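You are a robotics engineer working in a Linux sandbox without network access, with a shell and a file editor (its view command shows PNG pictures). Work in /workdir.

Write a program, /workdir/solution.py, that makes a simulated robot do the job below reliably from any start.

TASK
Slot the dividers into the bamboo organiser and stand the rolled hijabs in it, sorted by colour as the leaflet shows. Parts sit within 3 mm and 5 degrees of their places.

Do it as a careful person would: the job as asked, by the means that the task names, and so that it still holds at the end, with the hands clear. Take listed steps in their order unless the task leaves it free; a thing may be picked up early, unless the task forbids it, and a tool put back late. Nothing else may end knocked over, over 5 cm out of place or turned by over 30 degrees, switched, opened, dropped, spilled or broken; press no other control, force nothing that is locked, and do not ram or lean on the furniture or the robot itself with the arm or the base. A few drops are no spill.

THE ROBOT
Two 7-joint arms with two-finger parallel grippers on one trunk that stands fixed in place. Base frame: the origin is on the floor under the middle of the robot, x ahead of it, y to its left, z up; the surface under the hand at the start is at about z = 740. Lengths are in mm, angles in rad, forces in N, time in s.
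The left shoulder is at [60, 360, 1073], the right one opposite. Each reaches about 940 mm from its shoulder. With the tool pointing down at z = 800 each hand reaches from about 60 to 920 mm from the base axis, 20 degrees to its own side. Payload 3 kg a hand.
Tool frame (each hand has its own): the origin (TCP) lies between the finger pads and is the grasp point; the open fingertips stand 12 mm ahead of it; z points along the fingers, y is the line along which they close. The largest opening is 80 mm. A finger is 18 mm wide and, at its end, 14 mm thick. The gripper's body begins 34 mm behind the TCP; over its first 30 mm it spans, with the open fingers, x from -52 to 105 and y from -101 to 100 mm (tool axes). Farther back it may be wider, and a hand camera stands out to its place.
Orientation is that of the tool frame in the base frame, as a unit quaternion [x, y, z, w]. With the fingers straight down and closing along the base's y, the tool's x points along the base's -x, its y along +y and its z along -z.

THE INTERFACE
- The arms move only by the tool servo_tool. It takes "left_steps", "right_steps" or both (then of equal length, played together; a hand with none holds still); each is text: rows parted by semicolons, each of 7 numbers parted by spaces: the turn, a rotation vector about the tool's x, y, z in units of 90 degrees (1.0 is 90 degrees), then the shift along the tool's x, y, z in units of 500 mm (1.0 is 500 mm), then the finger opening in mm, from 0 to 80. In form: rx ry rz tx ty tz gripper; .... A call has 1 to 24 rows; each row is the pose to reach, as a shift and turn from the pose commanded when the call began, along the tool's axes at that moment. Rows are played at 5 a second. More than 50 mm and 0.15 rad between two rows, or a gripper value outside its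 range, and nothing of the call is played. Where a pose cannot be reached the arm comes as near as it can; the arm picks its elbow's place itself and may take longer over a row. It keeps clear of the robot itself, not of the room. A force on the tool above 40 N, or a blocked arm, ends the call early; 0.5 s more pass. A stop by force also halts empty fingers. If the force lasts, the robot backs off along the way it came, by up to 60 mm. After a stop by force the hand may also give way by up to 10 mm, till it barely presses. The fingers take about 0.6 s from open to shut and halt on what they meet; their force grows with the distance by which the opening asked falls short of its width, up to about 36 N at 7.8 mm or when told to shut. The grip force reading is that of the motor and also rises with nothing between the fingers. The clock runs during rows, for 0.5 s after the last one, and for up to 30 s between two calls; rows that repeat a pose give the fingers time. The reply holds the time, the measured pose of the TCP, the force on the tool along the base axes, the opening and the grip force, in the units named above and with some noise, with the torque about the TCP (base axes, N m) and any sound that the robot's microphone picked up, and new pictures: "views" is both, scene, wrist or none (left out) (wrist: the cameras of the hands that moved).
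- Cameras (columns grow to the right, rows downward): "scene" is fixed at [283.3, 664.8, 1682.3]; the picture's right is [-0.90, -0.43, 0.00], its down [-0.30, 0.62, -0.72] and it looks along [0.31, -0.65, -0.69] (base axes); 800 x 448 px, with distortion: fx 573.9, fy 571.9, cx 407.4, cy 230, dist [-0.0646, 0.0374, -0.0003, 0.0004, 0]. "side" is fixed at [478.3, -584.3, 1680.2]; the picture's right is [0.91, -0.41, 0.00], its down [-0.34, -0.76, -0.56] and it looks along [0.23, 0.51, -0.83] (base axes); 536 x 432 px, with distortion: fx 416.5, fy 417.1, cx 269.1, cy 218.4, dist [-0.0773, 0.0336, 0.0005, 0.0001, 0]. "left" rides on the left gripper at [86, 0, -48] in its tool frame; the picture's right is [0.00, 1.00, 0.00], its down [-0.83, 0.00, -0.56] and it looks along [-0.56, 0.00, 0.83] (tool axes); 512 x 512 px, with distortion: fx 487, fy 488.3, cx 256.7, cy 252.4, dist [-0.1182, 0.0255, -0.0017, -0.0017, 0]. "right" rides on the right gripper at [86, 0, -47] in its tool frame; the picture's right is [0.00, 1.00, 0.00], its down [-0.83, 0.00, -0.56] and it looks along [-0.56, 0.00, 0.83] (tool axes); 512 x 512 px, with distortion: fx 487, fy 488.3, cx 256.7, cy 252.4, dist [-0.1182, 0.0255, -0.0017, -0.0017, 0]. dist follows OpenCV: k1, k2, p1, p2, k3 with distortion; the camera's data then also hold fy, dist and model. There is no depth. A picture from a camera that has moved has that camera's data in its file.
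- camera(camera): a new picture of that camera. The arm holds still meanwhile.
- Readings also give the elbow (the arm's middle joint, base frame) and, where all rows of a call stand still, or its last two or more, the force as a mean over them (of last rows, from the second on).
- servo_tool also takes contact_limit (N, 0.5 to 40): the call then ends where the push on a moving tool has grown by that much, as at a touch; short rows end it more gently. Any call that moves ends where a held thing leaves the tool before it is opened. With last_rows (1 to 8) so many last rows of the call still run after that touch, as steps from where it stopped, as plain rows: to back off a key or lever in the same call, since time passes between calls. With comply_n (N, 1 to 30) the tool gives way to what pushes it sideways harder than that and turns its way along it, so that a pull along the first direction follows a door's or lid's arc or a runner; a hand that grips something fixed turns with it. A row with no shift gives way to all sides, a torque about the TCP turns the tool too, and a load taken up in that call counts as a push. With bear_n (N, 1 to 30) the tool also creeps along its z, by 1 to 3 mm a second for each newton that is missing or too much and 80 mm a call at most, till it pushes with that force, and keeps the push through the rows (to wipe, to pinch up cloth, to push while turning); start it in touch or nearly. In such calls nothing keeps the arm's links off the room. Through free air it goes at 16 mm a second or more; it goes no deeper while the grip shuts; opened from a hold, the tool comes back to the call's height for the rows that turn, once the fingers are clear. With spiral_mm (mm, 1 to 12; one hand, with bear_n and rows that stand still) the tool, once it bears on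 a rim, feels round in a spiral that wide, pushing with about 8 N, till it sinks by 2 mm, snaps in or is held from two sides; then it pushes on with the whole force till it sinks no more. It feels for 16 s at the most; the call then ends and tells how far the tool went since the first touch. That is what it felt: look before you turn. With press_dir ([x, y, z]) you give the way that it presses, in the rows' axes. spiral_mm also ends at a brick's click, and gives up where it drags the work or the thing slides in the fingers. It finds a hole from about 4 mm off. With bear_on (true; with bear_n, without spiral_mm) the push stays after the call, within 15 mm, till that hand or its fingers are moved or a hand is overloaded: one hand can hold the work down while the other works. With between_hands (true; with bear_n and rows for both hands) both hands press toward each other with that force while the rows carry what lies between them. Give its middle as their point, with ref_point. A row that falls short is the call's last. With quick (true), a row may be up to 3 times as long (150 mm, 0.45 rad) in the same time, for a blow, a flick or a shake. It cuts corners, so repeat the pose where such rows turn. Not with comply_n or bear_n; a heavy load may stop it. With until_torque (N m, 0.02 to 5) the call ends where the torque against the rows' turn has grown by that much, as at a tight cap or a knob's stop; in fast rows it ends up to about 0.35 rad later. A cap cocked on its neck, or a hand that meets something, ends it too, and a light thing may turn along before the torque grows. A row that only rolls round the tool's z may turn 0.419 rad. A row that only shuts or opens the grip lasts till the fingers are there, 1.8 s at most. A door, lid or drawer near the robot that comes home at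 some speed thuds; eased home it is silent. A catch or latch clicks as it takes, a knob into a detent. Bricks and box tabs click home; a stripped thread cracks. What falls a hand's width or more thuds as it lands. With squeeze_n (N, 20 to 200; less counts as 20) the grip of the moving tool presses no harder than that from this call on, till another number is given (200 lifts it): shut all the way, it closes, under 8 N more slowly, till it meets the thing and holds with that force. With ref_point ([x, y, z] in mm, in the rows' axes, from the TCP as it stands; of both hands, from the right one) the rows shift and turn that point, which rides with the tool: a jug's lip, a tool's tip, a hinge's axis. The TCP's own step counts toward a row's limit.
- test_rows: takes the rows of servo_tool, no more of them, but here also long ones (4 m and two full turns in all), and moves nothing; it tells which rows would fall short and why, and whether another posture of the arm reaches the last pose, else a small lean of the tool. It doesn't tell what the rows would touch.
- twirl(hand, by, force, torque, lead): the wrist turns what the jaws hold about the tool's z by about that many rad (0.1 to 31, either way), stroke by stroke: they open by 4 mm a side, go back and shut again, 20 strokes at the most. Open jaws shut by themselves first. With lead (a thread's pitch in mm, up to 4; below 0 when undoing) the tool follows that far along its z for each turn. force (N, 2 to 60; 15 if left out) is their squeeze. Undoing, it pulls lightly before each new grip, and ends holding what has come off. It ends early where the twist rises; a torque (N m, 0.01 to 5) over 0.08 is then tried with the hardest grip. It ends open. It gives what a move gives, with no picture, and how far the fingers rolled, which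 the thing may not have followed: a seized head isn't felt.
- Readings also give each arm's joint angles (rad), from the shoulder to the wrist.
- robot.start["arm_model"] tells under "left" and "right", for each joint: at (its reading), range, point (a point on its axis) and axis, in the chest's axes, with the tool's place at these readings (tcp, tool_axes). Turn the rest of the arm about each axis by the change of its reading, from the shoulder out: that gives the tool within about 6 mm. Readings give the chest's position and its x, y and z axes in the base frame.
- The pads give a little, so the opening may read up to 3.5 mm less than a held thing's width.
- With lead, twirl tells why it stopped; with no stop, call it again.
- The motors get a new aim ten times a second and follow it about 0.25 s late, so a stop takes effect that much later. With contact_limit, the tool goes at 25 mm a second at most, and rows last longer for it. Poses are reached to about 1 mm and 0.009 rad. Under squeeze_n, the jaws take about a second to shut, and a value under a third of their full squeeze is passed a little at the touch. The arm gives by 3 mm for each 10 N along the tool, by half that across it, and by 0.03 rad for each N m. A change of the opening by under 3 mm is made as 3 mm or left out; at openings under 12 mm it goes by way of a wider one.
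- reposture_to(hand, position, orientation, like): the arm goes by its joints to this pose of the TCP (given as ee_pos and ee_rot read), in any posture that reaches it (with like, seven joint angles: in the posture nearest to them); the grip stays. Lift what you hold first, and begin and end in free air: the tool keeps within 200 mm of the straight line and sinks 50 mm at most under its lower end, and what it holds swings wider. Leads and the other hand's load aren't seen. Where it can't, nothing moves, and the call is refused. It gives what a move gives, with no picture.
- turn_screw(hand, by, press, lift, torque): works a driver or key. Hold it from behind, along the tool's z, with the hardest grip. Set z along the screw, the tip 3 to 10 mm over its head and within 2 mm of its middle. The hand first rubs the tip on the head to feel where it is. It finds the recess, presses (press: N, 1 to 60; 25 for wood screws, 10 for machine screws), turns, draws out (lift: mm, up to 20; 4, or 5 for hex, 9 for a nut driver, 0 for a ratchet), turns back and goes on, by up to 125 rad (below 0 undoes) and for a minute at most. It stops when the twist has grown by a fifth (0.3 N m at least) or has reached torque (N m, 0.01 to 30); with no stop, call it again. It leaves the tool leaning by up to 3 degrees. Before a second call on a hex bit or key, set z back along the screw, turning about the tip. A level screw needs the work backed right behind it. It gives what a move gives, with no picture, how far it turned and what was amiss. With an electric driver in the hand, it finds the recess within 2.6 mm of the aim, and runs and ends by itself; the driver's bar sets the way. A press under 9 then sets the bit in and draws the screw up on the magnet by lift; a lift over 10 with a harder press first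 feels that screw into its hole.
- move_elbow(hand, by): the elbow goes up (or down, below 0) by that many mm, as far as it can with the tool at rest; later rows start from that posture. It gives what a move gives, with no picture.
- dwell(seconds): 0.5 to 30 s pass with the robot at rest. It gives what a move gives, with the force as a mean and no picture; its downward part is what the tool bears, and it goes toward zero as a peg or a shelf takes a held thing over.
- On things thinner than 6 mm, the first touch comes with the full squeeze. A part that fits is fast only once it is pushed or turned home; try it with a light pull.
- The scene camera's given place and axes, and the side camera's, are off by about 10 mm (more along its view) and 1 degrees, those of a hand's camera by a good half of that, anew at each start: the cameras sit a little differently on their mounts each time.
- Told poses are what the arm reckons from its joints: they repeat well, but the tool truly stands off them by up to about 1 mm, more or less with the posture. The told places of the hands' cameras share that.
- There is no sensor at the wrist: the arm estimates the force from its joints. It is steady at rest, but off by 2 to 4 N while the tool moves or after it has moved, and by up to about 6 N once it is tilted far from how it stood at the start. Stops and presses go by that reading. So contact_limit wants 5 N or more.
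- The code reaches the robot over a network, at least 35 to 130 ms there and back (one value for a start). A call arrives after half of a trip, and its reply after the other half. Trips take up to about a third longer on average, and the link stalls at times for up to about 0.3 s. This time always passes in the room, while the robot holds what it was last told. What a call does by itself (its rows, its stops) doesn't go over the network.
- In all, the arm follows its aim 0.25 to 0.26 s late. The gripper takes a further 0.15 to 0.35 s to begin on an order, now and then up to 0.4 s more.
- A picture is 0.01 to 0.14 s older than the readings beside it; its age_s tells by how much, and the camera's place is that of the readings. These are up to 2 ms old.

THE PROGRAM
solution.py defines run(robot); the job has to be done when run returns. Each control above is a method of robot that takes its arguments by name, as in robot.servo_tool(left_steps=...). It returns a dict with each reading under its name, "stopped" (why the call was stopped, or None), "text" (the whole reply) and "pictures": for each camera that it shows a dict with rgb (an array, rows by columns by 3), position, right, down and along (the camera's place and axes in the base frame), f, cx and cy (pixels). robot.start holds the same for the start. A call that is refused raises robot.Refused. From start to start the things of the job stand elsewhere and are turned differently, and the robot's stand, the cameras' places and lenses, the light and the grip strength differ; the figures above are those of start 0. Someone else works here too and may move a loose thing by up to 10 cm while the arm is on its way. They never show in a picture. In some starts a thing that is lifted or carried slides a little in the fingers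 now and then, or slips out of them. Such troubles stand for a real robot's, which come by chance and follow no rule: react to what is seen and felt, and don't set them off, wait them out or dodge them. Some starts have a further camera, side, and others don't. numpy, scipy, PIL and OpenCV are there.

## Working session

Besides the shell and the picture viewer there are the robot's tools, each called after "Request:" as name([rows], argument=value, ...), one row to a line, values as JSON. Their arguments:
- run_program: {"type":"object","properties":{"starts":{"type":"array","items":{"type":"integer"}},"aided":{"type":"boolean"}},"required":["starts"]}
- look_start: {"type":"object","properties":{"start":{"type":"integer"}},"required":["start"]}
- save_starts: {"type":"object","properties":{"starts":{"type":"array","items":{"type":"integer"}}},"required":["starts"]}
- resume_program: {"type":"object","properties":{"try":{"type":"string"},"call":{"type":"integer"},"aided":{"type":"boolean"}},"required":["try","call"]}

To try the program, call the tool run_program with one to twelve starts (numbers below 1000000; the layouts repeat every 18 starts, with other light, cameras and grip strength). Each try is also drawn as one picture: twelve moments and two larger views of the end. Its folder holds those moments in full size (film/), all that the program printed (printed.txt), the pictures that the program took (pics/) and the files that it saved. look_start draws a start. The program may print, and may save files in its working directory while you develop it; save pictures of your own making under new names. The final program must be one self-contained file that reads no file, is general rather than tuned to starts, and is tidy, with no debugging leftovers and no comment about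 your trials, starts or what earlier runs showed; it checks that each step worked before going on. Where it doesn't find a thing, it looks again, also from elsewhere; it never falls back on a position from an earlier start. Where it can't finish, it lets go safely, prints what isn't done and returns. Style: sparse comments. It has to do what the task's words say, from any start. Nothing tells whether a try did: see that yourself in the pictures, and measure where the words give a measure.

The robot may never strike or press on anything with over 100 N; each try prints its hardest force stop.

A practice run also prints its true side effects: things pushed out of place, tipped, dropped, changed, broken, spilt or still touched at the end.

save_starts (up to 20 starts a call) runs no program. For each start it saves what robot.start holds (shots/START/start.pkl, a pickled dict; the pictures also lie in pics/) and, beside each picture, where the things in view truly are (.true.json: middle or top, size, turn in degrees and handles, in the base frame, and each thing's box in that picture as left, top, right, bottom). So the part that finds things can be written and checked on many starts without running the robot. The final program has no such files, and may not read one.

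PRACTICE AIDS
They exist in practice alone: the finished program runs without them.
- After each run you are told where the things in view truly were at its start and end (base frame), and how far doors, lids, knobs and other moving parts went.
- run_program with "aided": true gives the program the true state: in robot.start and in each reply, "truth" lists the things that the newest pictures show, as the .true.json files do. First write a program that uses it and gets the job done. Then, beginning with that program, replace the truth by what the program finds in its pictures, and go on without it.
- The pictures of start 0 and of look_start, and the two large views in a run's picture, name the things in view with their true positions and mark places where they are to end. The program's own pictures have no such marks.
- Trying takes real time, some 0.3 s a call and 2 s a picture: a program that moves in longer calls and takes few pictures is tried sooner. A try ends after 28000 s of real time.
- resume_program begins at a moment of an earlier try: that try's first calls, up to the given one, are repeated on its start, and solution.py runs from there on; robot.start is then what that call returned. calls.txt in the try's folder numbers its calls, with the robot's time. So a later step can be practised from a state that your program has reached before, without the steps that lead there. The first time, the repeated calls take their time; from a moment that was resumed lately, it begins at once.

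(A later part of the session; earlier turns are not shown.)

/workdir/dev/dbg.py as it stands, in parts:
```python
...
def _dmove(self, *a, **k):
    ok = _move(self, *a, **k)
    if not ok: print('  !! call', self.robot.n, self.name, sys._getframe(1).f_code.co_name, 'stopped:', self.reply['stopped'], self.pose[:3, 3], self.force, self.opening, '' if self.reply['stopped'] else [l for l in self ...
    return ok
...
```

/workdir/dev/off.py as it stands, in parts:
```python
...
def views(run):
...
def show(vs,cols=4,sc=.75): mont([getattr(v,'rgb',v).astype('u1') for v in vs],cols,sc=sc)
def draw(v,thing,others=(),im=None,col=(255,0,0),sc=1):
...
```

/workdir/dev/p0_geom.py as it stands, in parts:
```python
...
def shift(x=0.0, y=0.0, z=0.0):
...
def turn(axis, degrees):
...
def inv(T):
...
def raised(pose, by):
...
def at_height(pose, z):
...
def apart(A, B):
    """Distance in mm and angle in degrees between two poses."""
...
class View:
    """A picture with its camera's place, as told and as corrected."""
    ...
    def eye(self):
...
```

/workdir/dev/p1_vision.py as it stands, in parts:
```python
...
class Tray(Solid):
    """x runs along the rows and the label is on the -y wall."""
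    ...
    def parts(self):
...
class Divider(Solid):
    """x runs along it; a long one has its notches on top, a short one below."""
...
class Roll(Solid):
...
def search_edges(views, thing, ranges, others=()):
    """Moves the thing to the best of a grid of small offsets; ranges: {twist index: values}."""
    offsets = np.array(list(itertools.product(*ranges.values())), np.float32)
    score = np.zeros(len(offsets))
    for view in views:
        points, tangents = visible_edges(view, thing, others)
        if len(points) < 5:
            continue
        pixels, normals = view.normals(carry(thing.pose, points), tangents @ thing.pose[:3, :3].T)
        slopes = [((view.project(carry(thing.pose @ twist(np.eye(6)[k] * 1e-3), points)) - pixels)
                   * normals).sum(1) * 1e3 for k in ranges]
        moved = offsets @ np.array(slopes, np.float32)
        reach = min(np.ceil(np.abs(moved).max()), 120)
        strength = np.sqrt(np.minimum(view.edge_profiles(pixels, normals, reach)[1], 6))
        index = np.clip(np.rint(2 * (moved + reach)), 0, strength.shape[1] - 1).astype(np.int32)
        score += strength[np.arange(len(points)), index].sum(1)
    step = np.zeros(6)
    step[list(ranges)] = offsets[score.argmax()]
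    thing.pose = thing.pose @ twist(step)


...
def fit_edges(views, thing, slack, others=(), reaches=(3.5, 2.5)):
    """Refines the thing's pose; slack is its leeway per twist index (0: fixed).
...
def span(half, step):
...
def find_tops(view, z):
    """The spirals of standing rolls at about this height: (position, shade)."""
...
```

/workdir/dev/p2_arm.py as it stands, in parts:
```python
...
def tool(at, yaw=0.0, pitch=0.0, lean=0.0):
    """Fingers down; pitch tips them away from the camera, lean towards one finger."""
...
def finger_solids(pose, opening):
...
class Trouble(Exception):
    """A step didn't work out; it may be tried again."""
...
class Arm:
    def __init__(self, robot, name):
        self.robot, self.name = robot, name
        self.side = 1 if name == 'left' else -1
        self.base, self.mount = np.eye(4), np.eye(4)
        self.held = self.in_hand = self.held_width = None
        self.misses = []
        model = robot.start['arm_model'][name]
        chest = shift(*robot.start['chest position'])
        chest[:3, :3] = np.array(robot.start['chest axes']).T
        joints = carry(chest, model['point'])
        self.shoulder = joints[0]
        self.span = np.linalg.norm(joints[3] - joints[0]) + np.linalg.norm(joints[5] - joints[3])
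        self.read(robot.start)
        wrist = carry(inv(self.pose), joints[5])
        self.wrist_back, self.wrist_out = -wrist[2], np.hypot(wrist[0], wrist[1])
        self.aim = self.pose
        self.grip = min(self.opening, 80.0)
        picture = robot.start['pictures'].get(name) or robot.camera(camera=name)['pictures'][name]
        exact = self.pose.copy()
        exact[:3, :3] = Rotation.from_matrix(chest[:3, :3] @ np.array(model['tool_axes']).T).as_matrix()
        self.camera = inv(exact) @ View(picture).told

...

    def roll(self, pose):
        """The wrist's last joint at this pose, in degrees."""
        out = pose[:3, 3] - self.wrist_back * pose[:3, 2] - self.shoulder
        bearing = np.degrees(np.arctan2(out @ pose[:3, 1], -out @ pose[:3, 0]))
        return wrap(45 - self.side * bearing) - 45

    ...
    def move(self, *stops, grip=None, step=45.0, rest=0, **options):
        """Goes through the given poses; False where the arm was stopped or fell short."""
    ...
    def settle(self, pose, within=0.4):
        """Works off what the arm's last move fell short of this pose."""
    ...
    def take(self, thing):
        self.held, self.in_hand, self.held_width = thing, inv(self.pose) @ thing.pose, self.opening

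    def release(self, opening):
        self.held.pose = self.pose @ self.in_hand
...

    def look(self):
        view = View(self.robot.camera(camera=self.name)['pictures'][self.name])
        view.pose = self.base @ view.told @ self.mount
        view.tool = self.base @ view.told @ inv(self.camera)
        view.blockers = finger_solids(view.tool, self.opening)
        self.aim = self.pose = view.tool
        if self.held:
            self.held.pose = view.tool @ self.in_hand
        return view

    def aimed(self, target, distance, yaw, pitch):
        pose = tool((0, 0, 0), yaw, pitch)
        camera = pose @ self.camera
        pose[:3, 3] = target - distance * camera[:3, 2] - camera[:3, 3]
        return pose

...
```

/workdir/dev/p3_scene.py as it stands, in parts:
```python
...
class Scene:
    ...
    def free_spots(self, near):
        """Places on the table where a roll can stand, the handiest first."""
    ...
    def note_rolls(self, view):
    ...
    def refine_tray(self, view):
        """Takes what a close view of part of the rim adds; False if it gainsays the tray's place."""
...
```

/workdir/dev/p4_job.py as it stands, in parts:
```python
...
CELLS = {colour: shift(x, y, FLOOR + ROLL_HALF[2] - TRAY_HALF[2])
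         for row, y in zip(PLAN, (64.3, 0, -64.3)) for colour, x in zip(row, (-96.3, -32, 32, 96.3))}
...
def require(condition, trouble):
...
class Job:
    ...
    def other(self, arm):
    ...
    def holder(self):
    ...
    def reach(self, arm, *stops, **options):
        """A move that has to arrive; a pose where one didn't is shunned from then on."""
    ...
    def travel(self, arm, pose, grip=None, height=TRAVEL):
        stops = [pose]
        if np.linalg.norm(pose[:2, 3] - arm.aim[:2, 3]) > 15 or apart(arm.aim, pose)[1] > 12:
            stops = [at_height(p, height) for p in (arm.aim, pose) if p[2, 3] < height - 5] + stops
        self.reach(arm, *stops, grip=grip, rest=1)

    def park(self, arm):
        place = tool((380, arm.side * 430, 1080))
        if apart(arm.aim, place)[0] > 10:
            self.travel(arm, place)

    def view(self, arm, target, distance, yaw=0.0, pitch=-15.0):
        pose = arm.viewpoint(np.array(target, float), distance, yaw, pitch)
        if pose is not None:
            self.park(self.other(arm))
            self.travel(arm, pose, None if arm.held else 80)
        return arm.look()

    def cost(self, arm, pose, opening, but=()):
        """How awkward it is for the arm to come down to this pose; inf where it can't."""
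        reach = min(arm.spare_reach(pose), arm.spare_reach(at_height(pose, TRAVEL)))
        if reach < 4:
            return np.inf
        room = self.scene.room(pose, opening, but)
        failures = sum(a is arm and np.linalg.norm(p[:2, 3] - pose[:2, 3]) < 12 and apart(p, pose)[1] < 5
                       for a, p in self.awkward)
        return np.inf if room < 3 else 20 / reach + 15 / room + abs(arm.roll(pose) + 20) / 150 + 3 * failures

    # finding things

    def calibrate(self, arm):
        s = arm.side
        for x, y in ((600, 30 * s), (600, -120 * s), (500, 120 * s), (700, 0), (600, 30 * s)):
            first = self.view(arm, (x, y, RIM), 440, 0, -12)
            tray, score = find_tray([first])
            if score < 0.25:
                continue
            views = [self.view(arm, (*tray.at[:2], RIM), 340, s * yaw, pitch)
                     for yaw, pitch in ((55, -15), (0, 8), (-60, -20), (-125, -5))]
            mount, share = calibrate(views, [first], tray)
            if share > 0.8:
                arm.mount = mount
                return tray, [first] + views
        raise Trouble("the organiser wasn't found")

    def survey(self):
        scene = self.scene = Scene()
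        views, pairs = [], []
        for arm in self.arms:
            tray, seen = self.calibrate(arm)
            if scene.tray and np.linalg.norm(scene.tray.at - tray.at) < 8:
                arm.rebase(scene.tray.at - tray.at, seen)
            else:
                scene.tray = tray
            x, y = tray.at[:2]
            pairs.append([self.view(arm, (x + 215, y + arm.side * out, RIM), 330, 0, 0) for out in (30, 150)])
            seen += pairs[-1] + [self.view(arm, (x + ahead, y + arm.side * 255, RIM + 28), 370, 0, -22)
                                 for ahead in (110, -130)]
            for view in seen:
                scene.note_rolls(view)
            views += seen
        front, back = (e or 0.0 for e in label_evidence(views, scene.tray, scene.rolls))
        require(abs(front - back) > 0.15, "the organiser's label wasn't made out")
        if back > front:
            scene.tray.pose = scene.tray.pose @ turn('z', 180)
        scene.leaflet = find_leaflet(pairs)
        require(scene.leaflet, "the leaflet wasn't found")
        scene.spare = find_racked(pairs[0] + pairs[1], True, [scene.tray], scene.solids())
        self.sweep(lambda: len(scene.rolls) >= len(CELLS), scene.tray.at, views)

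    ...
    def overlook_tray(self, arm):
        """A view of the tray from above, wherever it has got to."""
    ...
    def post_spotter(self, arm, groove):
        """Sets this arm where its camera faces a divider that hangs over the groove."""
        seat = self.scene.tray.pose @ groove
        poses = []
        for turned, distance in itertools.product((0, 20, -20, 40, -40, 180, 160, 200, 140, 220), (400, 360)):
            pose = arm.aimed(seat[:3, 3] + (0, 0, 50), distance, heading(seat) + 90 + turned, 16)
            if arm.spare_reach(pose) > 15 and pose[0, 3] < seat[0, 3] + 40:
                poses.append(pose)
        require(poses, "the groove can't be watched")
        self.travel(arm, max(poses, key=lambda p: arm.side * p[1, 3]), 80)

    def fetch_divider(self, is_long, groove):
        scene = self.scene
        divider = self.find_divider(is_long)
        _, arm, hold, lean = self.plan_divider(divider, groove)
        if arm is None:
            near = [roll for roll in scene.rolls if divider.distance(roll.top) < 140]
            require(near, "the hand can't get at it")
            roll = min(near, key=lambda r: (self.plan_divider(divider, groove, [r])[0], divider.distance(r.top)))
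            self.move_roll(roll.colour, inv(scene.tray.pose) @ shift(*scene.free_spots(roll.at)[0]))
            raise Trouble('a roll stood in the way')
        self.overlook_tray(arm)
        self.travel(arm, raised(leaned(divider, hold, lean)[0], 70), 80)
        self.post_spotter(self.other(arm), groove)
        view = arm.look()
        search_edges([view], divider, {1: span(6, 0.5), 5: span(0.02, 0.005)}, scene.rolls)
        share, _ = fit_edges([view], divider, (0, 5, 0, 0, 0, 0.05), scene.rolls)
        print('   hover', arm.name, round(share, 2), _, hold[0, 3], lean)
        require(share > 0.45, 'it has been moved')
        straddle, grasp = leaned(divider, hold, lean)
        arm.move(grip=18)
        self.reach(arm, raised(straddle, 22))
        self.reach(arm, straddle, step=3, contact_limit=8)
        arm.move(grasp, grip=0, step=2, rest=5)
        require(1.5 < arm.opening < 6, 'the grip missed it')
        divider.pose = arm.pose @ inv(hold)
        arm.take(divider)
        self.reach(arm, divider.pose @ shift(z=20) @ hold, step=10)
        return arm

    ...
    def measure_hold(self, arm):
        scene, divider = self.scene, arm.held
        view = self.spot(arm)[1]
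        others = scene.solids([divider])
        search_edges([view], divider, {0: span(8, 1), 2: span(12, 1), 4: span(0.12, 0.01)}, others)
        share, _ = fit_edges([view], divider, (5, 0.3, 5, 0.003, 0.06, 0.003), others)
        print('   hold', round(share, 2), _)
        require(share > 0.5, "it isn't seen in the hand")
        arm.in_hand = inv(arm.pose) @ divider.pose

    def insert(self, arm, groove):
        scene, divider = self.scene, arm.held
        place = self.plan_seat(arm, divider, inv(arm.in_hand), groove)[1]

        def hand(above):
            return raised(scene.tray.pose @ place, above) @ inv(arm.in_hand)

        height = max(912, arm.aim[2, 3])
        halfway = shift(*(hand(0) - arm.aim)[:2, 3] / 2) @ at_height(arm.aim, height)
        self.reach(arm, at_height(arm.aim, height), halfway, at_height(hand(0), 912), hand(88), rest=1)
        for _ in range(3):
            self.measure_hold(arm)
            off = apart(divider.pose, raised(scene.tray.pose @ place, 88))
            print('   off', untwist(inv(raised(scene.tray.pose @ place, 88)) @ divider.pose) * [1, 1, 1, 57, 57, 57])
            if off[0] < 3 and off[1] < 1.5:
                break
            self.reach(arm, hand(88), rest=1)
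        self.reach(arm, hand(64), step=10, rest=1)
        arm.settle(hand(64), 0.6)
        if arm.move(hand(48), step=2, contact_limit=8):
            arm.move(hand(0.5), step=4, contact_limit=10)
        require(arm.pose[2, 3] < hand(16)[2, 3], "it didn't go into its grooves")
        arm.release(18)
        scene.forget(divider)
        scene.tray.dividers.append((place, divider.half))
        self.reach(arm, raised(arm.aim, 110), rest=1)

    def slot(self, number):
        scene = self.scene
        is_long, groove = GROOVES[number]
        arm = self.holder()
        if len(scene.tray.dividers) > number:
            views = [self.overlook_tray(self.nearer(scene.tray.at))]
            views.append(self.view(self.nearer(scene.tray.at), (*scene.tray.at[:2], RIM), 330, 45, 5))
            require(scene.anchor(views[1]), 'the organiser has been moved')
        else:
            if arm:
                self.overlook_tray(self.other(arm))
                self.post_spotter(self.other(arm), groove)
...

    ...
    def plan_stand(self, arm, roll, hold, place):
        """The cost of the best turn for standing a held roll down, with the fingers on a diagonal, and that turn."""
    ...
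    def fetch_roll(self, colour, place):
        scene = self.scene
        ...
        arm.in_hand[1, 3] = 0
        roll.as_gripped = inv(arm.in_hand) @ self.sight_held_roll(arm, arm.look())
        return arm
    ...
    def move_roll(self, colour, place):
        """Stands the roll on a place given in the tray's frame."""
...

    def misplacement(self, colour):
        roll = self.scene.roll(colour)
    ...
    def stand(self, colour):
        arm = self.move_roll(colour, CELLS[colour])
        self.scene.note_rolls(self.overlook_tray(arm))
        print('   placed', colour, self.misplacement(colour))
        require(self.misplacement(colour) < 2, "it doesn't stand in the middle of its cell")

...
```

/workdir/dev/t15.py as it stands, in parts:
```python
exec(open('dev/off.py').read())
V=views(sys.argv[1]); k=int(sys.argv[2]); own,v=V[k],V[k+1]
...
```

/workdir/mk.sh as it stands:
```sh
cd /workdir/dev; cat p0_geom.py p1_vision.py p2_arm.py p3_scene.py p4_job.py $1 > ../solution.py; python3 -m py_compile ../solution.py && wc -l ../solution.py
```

```bash
cd /workdir/dev; python3 - <<'E'
s=open('p1_vision.py').read()
s=s.replace("""    step = np.zeros(6)
    step[list(ranges)] = offsets[score.argmax()]""","""    score *= 1 - 0.015 * ((offsets / (np.abs(offsets).max(0) + 1e-9)) ** 2).sum(1)
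    step = np.zeros(6)
    step[list(ranges)] = offsets[score.argmax()]""")
open('p1_vision.py','w').write(s)

s=open('p2_arm.py').read()
s=s.replace("""        self.base, self.mount = np.eye(4), np.eye(4)
""","""        self.base, self.mount, self.bias = np.eye(4), np.eye(4), np.zeros(3)
""")
s=s.replace("        self.misses = []\n","        self.sightings = []\n")
a=s.index("        picture = robot.start['pictures']"); b=s.index("    def roll(self")
s=s[:a]+'''        self.camera = inv(self.pose) @ View(self.picture()).told

    def read(self, reply):
        self.reply = reply
        self.reading = shift(*reply[self.name + '_ee_pos'])
        self.reading[:3, :3] = Rotation.from_quat(reply[self.name + '_ee_rot']).as_matrix()
        self.pose = self.base @ shift(*self.bias) @ self.reading
        self.opening = reply[self.name + '_gripper_width']

    def picture(self):
        return self.robot.camera(camera=self.name)['pictures'][self.name]

'''+s[b:]
a=s.index("    def look(self)"); b=s.index("    def aimed")
s=s[:a]+'''    def ease(self):
        """Lifts an elbow that has drifted sideways, before the shoulder winds up."""
        if 0.6 < abs(self.reply[self.name + '_joint angles'][2]) < 1.55:
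            self.read(self.robot.move_elbow(hand=self.name, by=200))

    def look(self):
        view = View(self.picture())
        self.sightings.append((self.reading, view.told))
        view.pose = self.base @ view.told @ self.mount
        view.tool = self.base @ view.told @ inv(self.camera)
        view.blockers = finger_solids(view.tool, self.opening)
        self.aim = self.pose = view.tool
        if self.held:
            self.held.pose = view.tool @ self.in_hand
        return view

    def align_readings(self):
        """Tells the camera's place on the hand from the steady error in the tool's readings."""
        tools, cameras = (np.array(poses) for poses in zip(*self.sightings))
        design = [np.c_[pose[:3, :3], np.eye(3)] for pose in tools] + [np.c_[np.zeros((3, 3)), 0.2 * np.eye(3)]]
        x = np.linalg.lstsq(np.vstack(design), np.r_[(cameras - tools)[:, :3, 3].ravel(), 0, 0, 0], rcond=None)[0]
        self.camera[:3, :3] = Rotation.from_matrix((inv(tools) @ cameras)[:, :3, :3]).mean().as_matrix()
        self.camera[:3, 3], self.bias = x[:3], x[3:]
        print('   align', x)

'''+s[b:]
s=s.replace("""        self.held, self.in_hand, self.held_width = thing, inv(self.pose) @ thing.pose, self.opening
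""","""        self.held, self.in_hand, self.held_width = thing, inv(self.pose) @ thing.pose, self.opening
        self.came_from = thing.pose
""").replace("self.held = self.in_hand = self.held_width = None","self.held = self.in_hand = self.held_width = self.came_from = None")
open('p2_arm.py','w').write(s)

s=open('p4_job.py').read()
s=s.replace("""        self.reach(arm, *stops, grip=grip, rest=1)
""","""        self.reach(arm, *stops, grip=grip, rest=1)
        if not arm.held:
            arm.ease()
""")
s=s.replace("tool((380, arm.side * 430, 1080))","tool((520, arm.side * 490, 1080))")
s=s.replace("""            for view in seen:
                scene.note_rolls(view)
""","""            arm.align_readings()
            for view in seen:
                scene.note_rolls(view)
""")
s=s.replace("""arm.aimed(seat[:3, 3] + (0, 0, 50), distance,""","""arm.aimed((seat[:3, 3] + self.scene.tray.at) / 2 + (0, 0, 45), distance,""").replace("(400, 360)):","(420, 370)):")
s=s.replace("""        search_edges([view], divider, {0: span(8, 1), 2: span(12, 1), 4: span(0.12, 0.01)}, others)
""","""        for wide in (3, 1):
            search_edges([view], divider, {0: wide * span(4, 0.5), 2: wide * span(5, 0.5),
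                                           4: wide * span(0.07, 0.005)}, others)
""")
s=s.replace("""        if arm.move(hand(48), step=2, contact_limit=8):
            arm.move(hand(0.5), step=4, contact_limit=10)
""","""        entered, before = arm.move(hand(46), step=2, contact_limit=8), arm.in_hand
        self.measure_hold(arm)
        print('   entry', apart(before, arm.in_hand))
        require(entered and apart(before, arm.in_hand)[1] < 1.5, "it didn't go into its grooves")
        arm.move(raised(arm.aim, -45.5), step=4, contact_limit=10)
""")
a=s.index("        roll.as_gripped"); b=s.index("    def misplacement")
s=s[:a]+'''        return arm

    def set_down(self, arm, place):
        """Stands the held roll on a place given in the tray's frame; False if it is stopped on the way."""
        scene, roll = self.scene, arm.held
        place = place @ turn('z', self.plan_stand(arm, roll, inv(arm.in_hand), scene.tray.pose @ place)[1])

        def hand(above):
            return raised(scene.tray.pose @ place, above) @ inv(arm.in_hand)

        self.park(self.other(arm))
        self.travel(arm, at_height(hand(0), 932), height=932)
        self.reach(arm, hand(88), rest=1)
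        require(scene.refine_tray(arm.look()), 'the organiser has been moved')
        self.reach(arm, hand(68), step=10)
        if arm.move(hand(3), step=4, contact_limit=10, rest=1):
            arm.settle(hand(3))
            arm.move(hand(0.3), contact_limit=10)
        if arm.pose[2, 3] > hand(25)[2, 3]:
            return False
        arm.release(60)
        roll.pose = shift(*(scene.tray.pose @ place)[:3, 3])
        self.reach(arm, raised(arm.aim, 60))
        return True

    def aside(self, roll):
        return inv(self.scene.tray.pose) @ shift(*self.scene.free_spots(roll.at)[0])

'''+s[b:]
s=s.replace("""            self.move_roll(roll.colour, inv(scene.tray.pose) @ shift(*scene.free_spots(roll.at)[0]))
""","""            place = self.aside(roll)
            self.set_down(self.fetch_roll(roll.colour, place), place)
""")
s=s.replace("""        arm = self.move_roll(colour, CELLS[colour])
""","""        arm = self.holder()
        if arm:
            self.overlook_tray(self.other(arm))
        arm = arm or self.fetch_roll(colour, CELLS[colour])
        if not self.set_down(arm, CELLS[colour]):
            self.set_down(arm, self.aside(arm.held))
            raise Trouble("it didn't go into its cell")
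""").replace("self.misplacement(colour) < 2,","self.misplacement(colour) < 1.7,")
open('p4_job.py','w').write(s)
s=open('dbg.py').read()
s=s.replace("self.pose[:3, 3], self.force, ","self.pose[:3, 3], self.reply[self.name + '_ft_force'], ")
open('dbg.py','w').write(s)
E
cd ..; sh mk.sh dbg.py
```

```text
1416 ../solution.py
```

Request:
run_program(starts=[0,4,7,10], aided=true)

```text
start 0: the program ran to its end; ended at 790 s after 490 calls; force stops 0; side effects: none; picture: runs/016_start0/film.png
truly, at the start (base frame, mm): bamboo organiser middle [634.0, -79.0, 772.0], turned -91.0 degrees; long divider middle [820.0, 53.0, 775.0], turned -92.0 degrees; long divider middle [855.0, 52.0, 775.0], turned -92.0 degrees; short divider middle [792.0, -210.0, 775.0], turned -90.0 degrees; short divider middle [827.0, -210.0, 775.0], turned -90.0 degrees; short divider middle [862.0, -210.0, 775.0], turned -90.0 degrees; rolled hijab middle [657.0, -260.0, 786.0], turned 19.0 degrees; rolled hijab middle [458.0, 57.0, 786.0], turned 10.0 degrees; rolled hijab middle [675.0, -368.0, 786.0], turned -126.0 degrees; rolled hijab middle [627.0, 207.0, 786.0], turned 104.0 degrees; rolled hijab middle [754.0, 117.0, 786.0], turned 41.0 degrees; rolled hijab middle [586.0, -396.0, 786.0], turned 102.0 degrees; rolled hijab middle [731.0, 254.0, 786.0], turned -111.0 degrees; rolled hijab middle [863.0, -383.0, 786.0], turned -164.0 degrees; rolled hijab middle [434.0, -269.0, 786.0], turned -30.0 degrees; rolled hijab middle [730.0, -256.0, 786.0], turned 89.0 degrees
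truly, at the end (base frame, mm): bamboo organiser middle [634.0, -79.0, 772.0], turned -91.0 degrees; long divider middle [668.0, -79.0, 774.0], turned -91.0 degrees; long divider middle [604.0, -78.0, 774.0], turned -91.0 degrees; short divider middle [637.0, -14.0, 774.0], turned 179.0 degrees; short divider middle [635.0, -78.0, 774.0], turned 179.0 degrees; short divider middle [634.0, -142.0, 774.0], turned -1.0 degrees; rolled hijab middle [702.0, 17.0, 791.0], turned 17.0 degrees; rolled hijab middle [700.0, -47.0, 791.0], turned 8.0 degrees; rolled hijab middle [699.0, -112.0, 791.0], turned -97.0 degrees; rolled hijab middle [697.0, -175.0, 791.0], turned -3.0 degrees; rolled hijab middle [638.0, 18.0, 791.0], turned 85.0 degrees; rolled hijab middle [636.0, -47.0, 791.0], turned 130.0 degrees; rolled hijab middle [635.0, -112.0, 791.0], turned -117.0 degrees; rolled hijab middle [633.0, -174.0, 791.0], turned 135.0 degrees; rolled hijab middle [574.0, 19.0, 791.0], turned -16.0 degrees; rolled hijab middle [571.0, -47.0, 791.0], turned 31.0 degrees
  NOTE slotting divider 2 a roll stood in the way
  NOTE standing the teal hijab it doesn't stand in the middle of its cell
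  NOTE standing the orange hijab it doesn't stand in the middle of its cell
  NOTE standing the red hijab it slipped out of the fingers
END 790.4 762.8

start 4: the program ran to its end; ended at 677 s after 424 calls; force stops 0; side effects: none; picture: runs/016_start4/film.png
truly, at the start (base frame, mm): bamboo organiser middle [580.0, 33.0, 772.0], turned -90.0 degrees; long divider middle [768.0, 140.0, 775.0], turned -96.0 degrees; long divider middle [803.0, 136.0, 775.0], turned -96.0 degrees; short divider middle [745.0, -128.0, 775.0], turned -92.0 degrees; short divider middle [780.0, -130.0, 775.0], turned -92.0 degrees; short divider middle [815.0, -131.0, 775.0], turned -92.0 degrees; rolled hijab middle [588.0, -156.0, 786.0], turned 18.0 degrees; rolled hijab middle [510.0, 227.0, 786.0], turned -94.0 degrees; rolled hijab middle [548.0, -240.0, 786.0], turned -169.0 degrees; rolled hijab middle [601.0, 338.0, 786.0], turned 171.0 degrees; rolled hijab middle [687.0, 220.0, 786.0], turned 44.0 degrees; rolled hijab middle [627.0, -252.0, 786.0], turned 11.0 degrees; rolled hijab middle [690.0, 310.0, 786.0], turned -125.0 degrees; rolled hijab middle [697.0, -356.0, 786.0], turned -140.0 degrees; rolled hijab middle [392.0, -121.0, 786.0], turned 93.0 degrees; rolled hijab middle [435.0, 249.0, 786.0], turned 147.0 degrees
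truly, at the end (base frame, mm): bamboo organiser middle [581.0, 33.0, 772.0], turned -90.0 degrees; long divider middle [614.0, 33.0, 774.0], turned -90.0 degrees; long divider middle [550.0, 33.0, 774.0], turned -90.0 degrees; short divider middle [582.0, 97.0, 774.0], turned 180.0 degrees; short divider middle [582.0, 33.0, 774.0], turned -180.0 degrees; short divider middle [582.0, -31.0, 774.0], turned 180.0 degrees; rolled hijab middle [647.0, 129.0, 791.0], turned 108.0 degrees; rolled hijab middle [645.0, 65.0, 791.0], turned -94.0 degrees; rolled hijab middle [647.0, 1.0, 791.0], turned -154.0 degrees; rolled hijab middle [646.0, -64.0, 791.0], turned 156.0 degrees; rolled hijab middle [583.0, 129.0, 791.0], turned -46.0 degrees; rolled hijab middle [583.0, 65.0, 791.0], turned -4.0 degrees; rolled hijab middle [582.0, 2.0, 791.0], turned -178.0 degrees; rolled hijab middle [582.0, -64.0, 791.0], turned -110.0 degrees; rolled hijab middle [518.0, 129.0, 791.0], turned 79.0 degrees; rolled hijab middle [517.0, 64.0, 791.0], turned 131.0 degrees
  NOTE slotting divider 2 it wasn't found
  NOTE standing the red hijab it has been moved
  NOTE standing the red hijab it has been moved
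  NOTE standing the black hijab it doesn't stand in the middle of its cell
END 650.9 676.6

start 7: the program ran to its end; ended at 656 s after 422 calls; force stops 0; side effects: none; picture: runs/016_start7/film.png
truly, at the start (base frame, mm): bamboo organiser middle [553.0, -100.0, 772.0], turned 6.0 degrees; long divider middle [762.0, 73.0, 775.0], turned -87.0 degrees; long divider middle [797.0, 75.0, 775.0], turned -87.0 degrees; short divider middle [737.0, -262.0, 775.0], turned -86.0 degrees; short divider middle [772.0, -259.0, 775.0], turned -86.0 degrees; short divider middle [807.0, -256.0, 775.0], turned -86.0 degrees; rolled hijab middle [530.0, -325.0, 786.0], turned -56.0 degrees; rolled hijab middle [395.0, 77.0, 786.0], turned -85.0 degrees; rolled hijab middle [579.0, -446.0, 786.0], turned -34.0 degrees; rolled hijab middle [613.0, 163.0, 786.0], turned -179.0 degrees; rolled hijab middle [687.0, 70.0, 786.0], turned 44.0 degrees; rolled hijab middle [478.0, -450.0, 786.0], turned -70.0 degrees; rolled hijab middle [699.0, 177.0, 786.0], turned -93.0 degrees; rolled hijab middle [740.0, -450.0, 786.0], turned -42.0 degrees; rolled hijab middle [378.0, -325.0, 786.0], turned -106.0 degrees; rolled hijab middle [522.0, 169.0, 786.0], turned 123.0 degrees
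truly, at the end (base frame, mm): bamboo organiser middle [554.0, -101.0, 772.0], turned 6.0 degrees; long divider middle [550.0, -68.0, 774.0], turned -174.0 degrees; long divider middle [557.0, -132.0, 774.0], turned 6.0 degrees; short divider middle [490.0, -108.0, 774.0], turned -84.0 degrees; short divider middle [553.0, -100.0, 774.0], turned -84.0 degrees; short divider middle [618.0, -93.0, 774.0], turned -84.0 degrees; rolled hijab middle [451.0, -47.0, 791.0], turned -34.0 degrees; rolled hijab middle [514.0, -41.0, 791.0], turned -64.0 degrees; rolled hijab middle [577.0, -33.0, 791.0], turned -27.0 degrees; rolled hijab middle [641.0, -25.0, 791.0], turned 173.0 degrees; rolled hijab middle [456.0, -111.0, 791.0], turned 85.0 degrees; rolled hijab middle [522.0, -104.0, 791.0], turned -18.0 degrees; rolled hijab middle [585.0, -97.0, 791.0], turned -101.0 degrees; rolled hijab middle [649.0, -90.0, 791.0], turned -14.0 degrees; rolled hijab middle [466.0, -175.0, 791.0], turned -54.0 degrees; rolled hijab middle [528.0, -166.0, 791.0], turned 54.0 degrees
  NOTE standing the yellow hijab it slipped out of the fingers
  NOTE standing the pink hijab it doesn't stand in the middle of its cell
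  NOTE standing the brown hijab it slipped out of the fingers
  NOTE standing the black hijab it slipped out of the fingers
END 629.6 655.7

start 10: the program ran to its end; ended at 649 s after 403 calls; force stops 0; side effects: none; picture: runs/016_start10/film.png
truly, at the start (base frame, mm): bamboo organiser middle [656.0, 36.0, 772.0], turned -89.0 degrees; long divider middle [817.0, 142.0, 775.0], turned -93.0 degrees; long divider middle [852.0, 140.0, 775.0], turned -93.0 degrees; short divider middle [798.0, -95.0, 775.0], turned -93.0 degrees; short divider middle [833.0, -97.0, 775.0], turned -93.0 degrees; short divider middle [868.0, -99.0, 775.0], turned -93.0 degrees; rolled hijab middle [659.0, -149.0, 786.0], turned -2.0 degrees; rolled hijab middle [518.0, 257.0, 786.0], turned -121.0 degrees; rolled hijab middle [621.0, -294.0, 786.0], turned -58.0 degrees; rolled hijab middle [620.0, 393.0, 786.0], turned -115.0 degrees; rolled hijab middle [745.0, 247.0, 786.0], turned -125.0 degrees; rolled hijab middle [436.0, -264.0, 786.0], turned -129.0 degrees; rolled hijab middle [784.0, 386.0, 786.0], turned -81.0 degrees; rolled hijab middle [708.0, -233.0, 786.0], turned 5.0 degrees; rolled hijab middle [566.0, -209.0, 786.0], turned -54.0 degrees; rolled hijab middle [522.0, 346.0, 786.0], turned -26.0 degrees
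truly, at the end (base frame, mm): bamboo organiser middle [657.0, 38.0, 772.0], turned -90.0 degrees; long divider middle [690.0, 38.0, 774.0], turned -90.0 degrees; long divider middle [626.0, 38.0, 774.0], turned -90.0 degrees; short divider middle [658.0, 102.0, 774.0], turned -180.0 degrees; short divider middle [658.0, 38.0, 774.0], turned -180.0 degrees; short divider middle [658.0, -26.0, 774.0], turned -180.0 degrees; rolled hijab middle [722.0, 135.0, 791.0], turned 58.0 degrees; rolled hijab middle [722.0, 70.0, 791.0], turned -120.0 degrees; rolled hijab middle [722.0, 7.0, 791.0], turned -88.0 degrees; rolled hijab middle [723.0, -59.0, 791.0], turned -130.0 degrees; rolled hijab middle [658.0, 134.0, 791.0], turned -110.0 degrees; rolled hijab middle [658.0, 70.0, 791.0], turned -114.0 degrees; rolled hijab middle [660.0, 6.0, 791.0], turned -111.0 degrees; rolled hijab middle [658.0, -59.0, 791.0], turned 20.0 degrees; rolled hijab middle [593.0, 135.0, 791.0], turned -55.0 degrees; rolled hijab middle [593.0, 69.0, 791.0], turned -41.0 degrees
  NOTE slotting divider 5 a roll stood in the way
  NOTE standing the brown hijab it has been moved
END 648.5 561.6
```

```bash
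cd /workdir; cat > dev/st.py <<'E'
import sys,glob,re,numpy as np
np.set_printoptions(precision=2,suppress=True,linewidth=200)
L=[(f,l) for p in sys.argv[1:] for f in sorted(glob.glob('/workdir/runs/'+p+'*/dbg.txt')) for l in open(f)]
num=lambda l:[float(x) for x in re.findall(r'-?\d+\.?\d*(?:e-?\d+)?|nan',l.replace('np.float64',''))]
def col(tag): return [num(l.split(tag,1)[1]) for f,l in L if l.startswith('   '+tag)]
for tag in ('align','hover','hold','off','entry','seated'):
    A=np.array(col(tag))
    if len(A): print(tag,len(A),'min',A.min(0),'max',A.max(0),'rms',np.sqrt((A**2).mean(0)))
E=np.array([num(l)[:10] for f,l in L if l.startswith('   ERR')])
if len(E):
    print('pred rms',np.sqrt((E[:,:2]**2).mean(0)),'meas rms',np.sqrt((E[:,2:4]**2).mean(0)),'meas-pred',np.sqrt(((E[:,2:4]-E[:,:2])**2).mean(0)),'true max',np.sort(np.nan_to_num(np.hypot(E[:,4],E[:,5])))[-6:])
    tool=np.einsum('ni,nij->nj',E[:,2:4]-E[:,:2],E[:,6:].reshape(-1,2,2)); print('tool frame mean',tool.mean(0),'sd',tool.std(0))
    keys=[(f.split('/')[-2],l.split()[2]) for f,l in L if l.startswith('   ERR')]
    if '-v' in sys.argv:
        for k in sorted(set(keys)): t=tool[[x==k for x in keys]]; print(k,len(t),t.mean(0),t.std(0))
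Q=np.array([num(l.split('[')[1]) for f,l in L if ' look ' in l and '[' in l]); print('joints',Q.min(0),Q.max(0))
for f,l in L:
    if '!!' in l: print(f.split('/')[-2],l[:60],re.findall(r'\[.*',l)[0][:220])
E
python3 dev/st.py 016 -v; grep -h settle runs/016_start4/dbg.txt | sed -n 8,30p | tr -d '\n'; python3 dev/t8.py 016 | cut -c1-170 | grep -v "force on"
```

```text
align 8 min [ 85.5  -0.2 -47.9  -1.   -1.2  -0.6] max [ 85.8   0.1 -47.    1.    0.8   0.5] rms [85.69  0.12 47.45  0.68  0.7   0.4 ]
hover 20 min [  0.65  68.   -62.   -12.  ] max [  1. 105.  80.   3.] rms [ 0.89 85.42 28.4   6.71]
hold 46 min [ 0.84 79.  ] max [  1. 176.] rms [  0.95 115.8 ]
off 26 min [ -2.1  -1.9 -10.5  -1.1  -4.6  -0.3] max [1.4 3.7 3.5 1.3 1.3 0.5] rms [1.05 1.32 2.7  0.48 1.2  0.24]
entry 20 min [0.13 0.04] max [3.76 0.81] rms [1.41 0.35]
seated 20 min [ 0.8  0.  -0.6 -0.9  0.  -0.9 -0.3] max [1.  0.  0.6 0.6 0.  0.1 0.2] rms [0.94 0.   0.37 0.38 0.   0.26 0.11]
pred rms [8.86 0.33] meas rms [20.58  5.01] meas-pred [11.73  5.03] true max [1.69 1.76 1.84 1.9  2.48 2.51]
tool frame mean [-1.5   0.72] sd [11.74  4.62]
('016_start0', 'left') 4 [ 0.83 -0.06] [0.83 0.24]
('016_start0', 'right') 11 [-8.11  3.22] [24.63  9.7 ]
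('016_start10', 'left') 8 [0.17 0.22] [0.31 0.49]
('016_start10', 'right') 4 [0.2 0.5] [0.57 0.26]
('016_start4', 'left') 6 [0.95 0.06] [0.63 0.53]
('016_start4', 'right') 7 [0.   0.11] [0.58 0.45]
('016_start7', 'left') 6 [ 0.13 -0.15] [0.67 0.6 ]
('016_start7', 'right') 7 [-0.32 -0.16] [0.49 0.45]
joints [-0.1 -0.6 -0.6  0.9 -0.5  0.5 -2.2] [1.1 1.1 0.8 2.8 0.5 1.9 1.7]
016_start7   !! call 120 right insert stopped: stopped in row 12 (right [ 489.1 -107.7  802.2] [-5.9, -0.9, 3.5] 3.5  [0.503, 0.382, 0.024, 2.372, 0.003, 0.408, -1.157]
   settle [ 0.3 -0.3  0.1]   settle [-0.3  0.2 -0.7]   settle [-0.2  0.2  0.3]   settle [-0.2  0.7  0. ]   settle [-0.1 -0.6  0.2]   settle [-0.3  0.6 -0.5]   settle [-0.2  0.  -0.3]   settle [-0.5  0.4  0.2]   settle [-0.4  0.3  0.3]   settle [ 0.9 -0.2 -0.4]   settle [-0.1  0.   0.4]   settle [-0.5 -0.3  0. ]   settle [0.4 0.  0.4]   settle [-0.2  1.1 -0.6]   settle [-0.3  0.5 -0.5]   settle [-0.1 -0.6  0.8]   settle [-0.4  0.3 -0. ]   settle [-0.7  0.3  0.3]   settle [ 0.3  0.4 -0.7]   settle [-0.  -1.1  0.1]   settle [-0.2 -0.2  0.3]   settle [0.3 0.  0.5]   settle [ 0.1  0.  -0.4]016_start0 125
  #3 153 t4.6 l D z865 err [0. 1. 0.] tilt 0 [808.0, 867.0] open 3.3  []
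  #6 225 t4.6 r D z888 err [ 1. -0.  3.] tilt 4 [822.0, 892.0] open 3.1  []
  #6 228 t5.8 r D z891 err [-0. -0. -1.] tilt 0 [832.0, 891.0] open 3.1  []
  #15 386 t0.0 l R z932 err [-36.   1. 112.] tilt 0 [745.0, 837.0] open 0.0 in row 9 (left hand): the held thing left the tool;  ['heard: thud']
  #20 462 t0.0 r R z931 err [-44.  42. 111.] tilt 0 [745.0, 837.0] open 46.9  []
  #20 463 t0.9 r R z907 err [-44.  44.  87.] tilt 0 [745.0, 837.0] open 46.9  []
  #20 465 t2.0 r R z887 err [-44.  43.  67.] tilt 0 [745.0, 837.0] open 46.9  []
  #20 466 t6.2 r R z822 err [-43.  44.   3.] tilt 0 [745.0, 837.0] open 46.9  []
  #20 468 t7.9 r R z819 err [-43.  44.  -1.] tilt 0 [745.0, 837.0] open 46.9  []
  #21 480 t0.0 l R z932 err [-43.  46. 111.] tilt 0 [745.0, 837.0] open 47.3  []
  #21 481 t1.0 l R z909 err [-43.  45.  89.] tilt 0 [745.0, 837.0] open 47.3  []
  #21 483 t2.1 l R z889 err [-45.  45.  69.] tilt 0 [745.0, 837.0] open 47.3  []
  #21 484 t6.2 l R z824 err [-45.  46.   4.] tilt 0 [745.0, 837.0] open 47.3  []
  #21 485 t7.0 l R z822 err [-44.  46.   1.] tilt 0 [745.0, 837.0] open 47.3  []
016_start10 111
  #1 61 t9.8 l D z802 err [2. 2. 4.] tilt 0 [745.0, 803.0] open 3.4  []
  #2 82 t4.1 l D z887 err [3. 2. 3.] tilt 1 [829.0, 888.0] open 3.4  []
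  #5 156 t0.0 r R z933 err [  99. -212.  118.] tilt 0 [740.0, 832.0] open 46.8  []
  #5 157 t1.0 r R z903 err [  99. -212.   88.] tilt 0 [740.0, 832.0] open 46.8  []
  #5 159 t2.3 r R z882 err [ 100. -209.   69.] tilt 0 [740.0, 832.0] open 46.8  []
  #5 160 t6.6 r R z817 err [ 101. -209.    4.] tilt 0 [740.0, 832.0] open 46.8  []
  #17 374 t0.0 l R z932 err [ 47.  45. 111.] tilt 0 [745.0, 837.0] open 47.4  []
  #17 375 t1.1 l R z909 err [46. 45. 88.] tilt 0 [745.0, 837.0] open 47.4  []
  #17 377 t2.5 l R z888 err [46. 44. 68.] tilt 0 [745.0, 837.0] open 47.4  []
  #17 378 t6.7 l R z824 err [46. 44.  4.] tilt 0 [745.0, 837.0] open 47.4  []
  #17 379 t7.5 l R z821 err [46. 44.  1.] tilt 0 [745.0, 837.0] open 47.4  []
  #18 389 t0.0 l R z932 err [-46.  46. 112.] tilt 0 [745.0, 837.0] open 47.1  []
  #18 390 t1.0 l R z908 err [-46.  45.  88.] tilt 0 [745.0, 837.0] open 47.1  []
  #18 392 t2.1 l R z888 err [-45.  45.  69.] tilt 0 [745.0, 837.0] open 47.1  []
  #18 393 t6.4 l R z823 err [-45.  45.   4.] tilt 0 [745.0, 837.0] open 47.1  []
  #18 397 t10.3 l R z820 err [-45.  44.   1.] tilt 0 [745.0, 837.0] open 47.1  []
016_start4 114
  #2 99 t4.4 l D z865 err [2. 0. 2.] tilt 0 [808.0, 866.0] open 3.4  []
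  #2 104 t11.2 l D z802 err [4. 3. 4.] tilt 0 [745.0, 803.0] open 3.5  []
  #5 172 t0.0 r D z822 err [ 1.  2. 12.] tilt 9 [754.0, 813.0] open 2.9  []
  #5 176 t6.0 r D z901 err [ 1.  1. -0.] tilt 1 [832.0, 891.0] open 2.9  []
  #16 378 t0.0 r R z932 err [-45.  43. 113.] tilt 0 [745.0, 837.0] open 47.5  []
  #16 379 t1.1 r R z908 err [-45.  44.  89.] tilt 0 [745.0, 837.0] open 47.5  []
  #16 381 t2.4 r R z888 err [-46. -44.  68.] tilt 0 [745.0, 837.0] open 47.5  []
  #16 382 t6.7 r R z823 err [-44.  46.   3.] tilt 0 [745.0, 837.0] open 47.5  []
  #16 383 t7.5 r R z821 err [-44.  46.   1.] tilt 0 [745.0, 837.0] open 47.5  []
  #17 395 t0.0 l R z931 err [-45.  46. 111.] tilt 0 [745.0, 837.0] open 47.5  []
  #17 396 t1.0 l R z908 err [-46.  45.  88.] tilt 0 [745.0, 837.0] open 47.5  []
  #17 398 t2.2 l R z888 err [-46.  46.  68.] tilt 0 [745.0, 837.0] open 47.5  []
  #17 399 t6.5 l R z823 err [-45.  46.   3.] tilt 0 [745.0, 837.0] open 47.5  []
  #17 403 t10.3 l R z821 err [-46.  45.   1.] tilt 0 [745.0, 837.0] open 47.5  []
  #18 414 t0.0 r R z931 err [-44. -46. 112.] tilt 0 [745.0, 837.0] open 47.5  []
  #18 415 t1.0 r R z907 err [-44. -45.  88.] tilt 0 [745.0, 837.0] open 47.5  []
  #18 417 t2.2 r R z888 err [-44. -45.  69.] tilt 0 [745.0, 837.0] open 47.5  []
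  #18 418 t6.4 r R z823 err [-44. -46.   4.] tilt 0 [745.0, 837.0] open 47.5  []
  #18 419 t7.2 r R z820 err [-44. -46.   1.] tilt 0 [745.0, 837.0] open 47.5  []
016_start7 112
  #1 54 t4.6 l D z890 err [1. 1. 5.] tilt 5 [818.0, 896.0] open 3.4  []
  #1 57 t5.8 l D z890 err [0. 1. 2.] tilt 0 [832.0, 890.0] open 3.4  []
  #3 113 t4.1 r D z886 err [ 4. -3.  3.] tilt 1 [829.0, 888.0] open 3.5  []
  #10 250 t0.0 l R z932 err [  7.  30. 117.] tilt 0 [740.0, 832.0] open 0.0 in row 4 (left hand): the held thing left the tool;  []
  #18 376 t0.0 r R z931 err [ 77. 120. 111.] tilt 0 [745.0, 837.0] open 10.7 in row 4 (right hand): the held thing left the tool; []
  #19 384 t0.0 r R z932 err [-45.  46. 111.] tilt 0 [745.0, 837.0] open 47.6  []
  #19 385 t1.0 r R z908 err [-45.  47.  88.] tilt 0 [745.0, 837.0] open 47.6  []
  #19 387 t2.2 r R z888 err [-45.  45.  67.] tilt 0 [745.0, 837.0] open 47.6  []
  #19 388 t6.4 r R z823 err [-44.  45.   2.] tilt 0 [745.0, 837.0] open 47.6  []
  #19 392 t10.0 r R z821 err [-44.  45.   1.] tilt 0 [745.0, 837.0] open 47.6  []
  #20 402 t0.0 r R z932 err [ 63. -48. 113.] tilt 0 [745.0, 837.0] open 0.0 in row 4 (right hand): the held thing left the tool; []
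  #21 412 t0.0 r R z931 err [-46.  44. 111.] tilt 0 [745.0, 837.0] open 46.9  []
  #21 413 t0.9 r R z908 err [-45.  44.  88.] tilt 0 [745.0, 837.0] open 46.9  []
  #21 415 t2.0 r R z887 err [-45.  44.  67.] tilt 0 [745.0, 837.0] open 46.9  []
  #21 416 t6.1 r R z822 err [-45.  45.   2.] tilt 0 [745.0, 837.0] open 46.9  []
```

```bash
cd /workdir; grep -B9 -A3 "wasn't found" runs/016_start4/dbg.txt | cut -c1-60; grep -B3 -A2 "been moved" runs/016_start4/dbg.txt | cut -c1-60;  grep -B2 -A5 "slipped" runs/016_start0/dbg.txt | cut -c1-60
```

```text
  #27 look left call 67 spot [ 0.2  0.5  0.3  1.9 -0.2  0.8 
  #28 look right call 68 spot [ 0.4 -0.5  0.2  2.6  0.2  0.7
   seated 0.8963963963963963 [ 0.   0.5 -0.1  0.  -0.4  0. ]
  #29 look left call 71 view [ 0.3  0.5  0.   1.5 -0.   1.1 
  #30 look left call 73 view [ 0.3  0.4  0.   1.7 -0.   1.  
  #31 look left call 75 view [ 0.4  0.6  0.1  1.4 -0.   1.1 
  #32 look left call 77 view [ 0.1  0.4 -0.   1.8  0.   1.  
  #33 look right call 80 view [ 0.3  0.5  0.1  1.6 -0.1  1. 
  #34 look right call 82 view [ 0.1  0.4  0.1  1.8 -0.   1. 
  NOTE slotting divider 2 it wasn't found
  #35 look left call 85 view [ 0.3  0.6  0.1  1.5 -0.1  1.1 
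  #36 look left call 87 view [0.3 0.5 0.2 1.4 0.1 1.6 0.5]
  #37 look left call 90 fetch_divider [ 0.1  0.9  0.3  1.2 -
   placed orange 0.8941757782609905
   ERR orange right -0.45 0.63 -0.81 0.37 0.0 1.02 0.71 -0.7
  #91 look left call 297 fetch_roll [ 0.1  0.5 -0.   1.9  0.
  NOTE standing the red hijab it has been moved
  #92 look left call 301 fetch_roll [ 0.2  0.5 -0.   1.9  0.
  NOTE standing the red hijab it has been moved
  #93 look left call 305 fetch_roll [ 0.2  0.5 -0.   1.9  0.
  #94 look left call 311 set_down [ 0.4  0.5  0.2  1.9 -0.1 
  #112 look left call 382 fetch_roll [ 0.   0.6  0.1  1.7 -0
   ERR red right -64.45 -0.26 -149.69 36.09 nan nan 0.71 -0.
  NOTE standing the red hijab it slipped out of the fingers
  #113 look left call 388 view [0.1 0.7 0.1 0.9 0.  1.9 0.2]
  #114 look left call 390 fetch_roll [ 0.2  0.6  0.2  1.7 -0
  #115 look left call 396 set_down [ 0.5  0.8  0.3  1.3 -0.2
   settle [ 0.  -0.4 -0.1]
   settle [-0.4  0.4  0.2]
```

```bash
cd /workdir; cat > dev/t16.py <<'E'
exec(open('dev/off.py').read())
V=views('016_start4'); W=views('016_start0')
v=V[29]; tray=Tray(*v.tray); rolls=[Roll(p) for p,c in v.rolls]
t=[t for t in v.truth if 'long' in t['name'] and t['centre'][0]>700][0]; print(t['centre'],t['yaw'],t['tilt'])
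ims=[]
for v in (V[29],V[35]):
    d=Divider(shift(*t['centre'])@turn('z',t['yaw']),True); search_edges([v],d,{0:span(6,.5),1:span(4,.5),5:span(.02,.005)},rolls)
    print(fit_edges([v],d,FLAT,rolls+tray.parts()),d.at); ims.append(draw(v,d,rolls))
for v in V[91:94]: print([(p.round(1)) for p,c in find_tops(v,832)],[p[:3,3] for p,c in v.rolls if c=='red'],[t['centre'] for t in v.truth if 'roll' in t['name']])
show(ims+V[91:94]+W[112:115],4,.75)
E
python3 dev/t16.py
```

```text
[803.0, 136.0, 775.0] -96.0 0
(np.float64(0.9655172413793104), 203) [803.73 134.47 775.  ]
(np.float64(0.916256157635468), 203) [804.34 134.66 775.  ]
[array([687.9, 277.9, 832. ])] [array([690.17, 308.58, 786.  ])] [[647.0, 129.0, 791.0], [645.0, 65.0, 791.0], [647.0, 1.0, 791.0], [646.0, -64.0, 791.0], [583.0, 129.0, 791.0], [583.0, 65.0, 791.0], [684.0, 252.0, 786.0], [697.0, -356.0, 786.0], [392.0, -121.0, 786.0], [435.0, 249.0, 786.0]]
[array([683.7, 240.2, 832. ])] [array([687.87, 277.97, 786.  ])] [[647.0, 129.0, 791.0], [645.0, 65.0, 791.0], [647.0, 1.0, 791.0], [646.0, -64.0, 791.0], [583.0, 129.0, 791.0], [583.0, 65.0, 791.0], [683.0, 241.0, 786.0], [697.0, -356.0, 786.0], [392.0, -121.0, 786.0], [435.0, 249.0, 786.0]]
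[array([683.7, 240.6, 832. ])] [array([683.66, 240.2 , 786.  ])] [[647.0, 129.0, 791.0], [645.0, 65.0, 791.0], [647.0, 1.0, 791.0], [646.0, -64.0, 791.0], [583.0, 129.0, 791.0], [583.0, 65.0, 791.0], [683.0, 241.0, 786.0], [697.0, -356.0, 786.0], [392.0, -121.0, 786.0], [435.0, 249.0, 786.0]]
```

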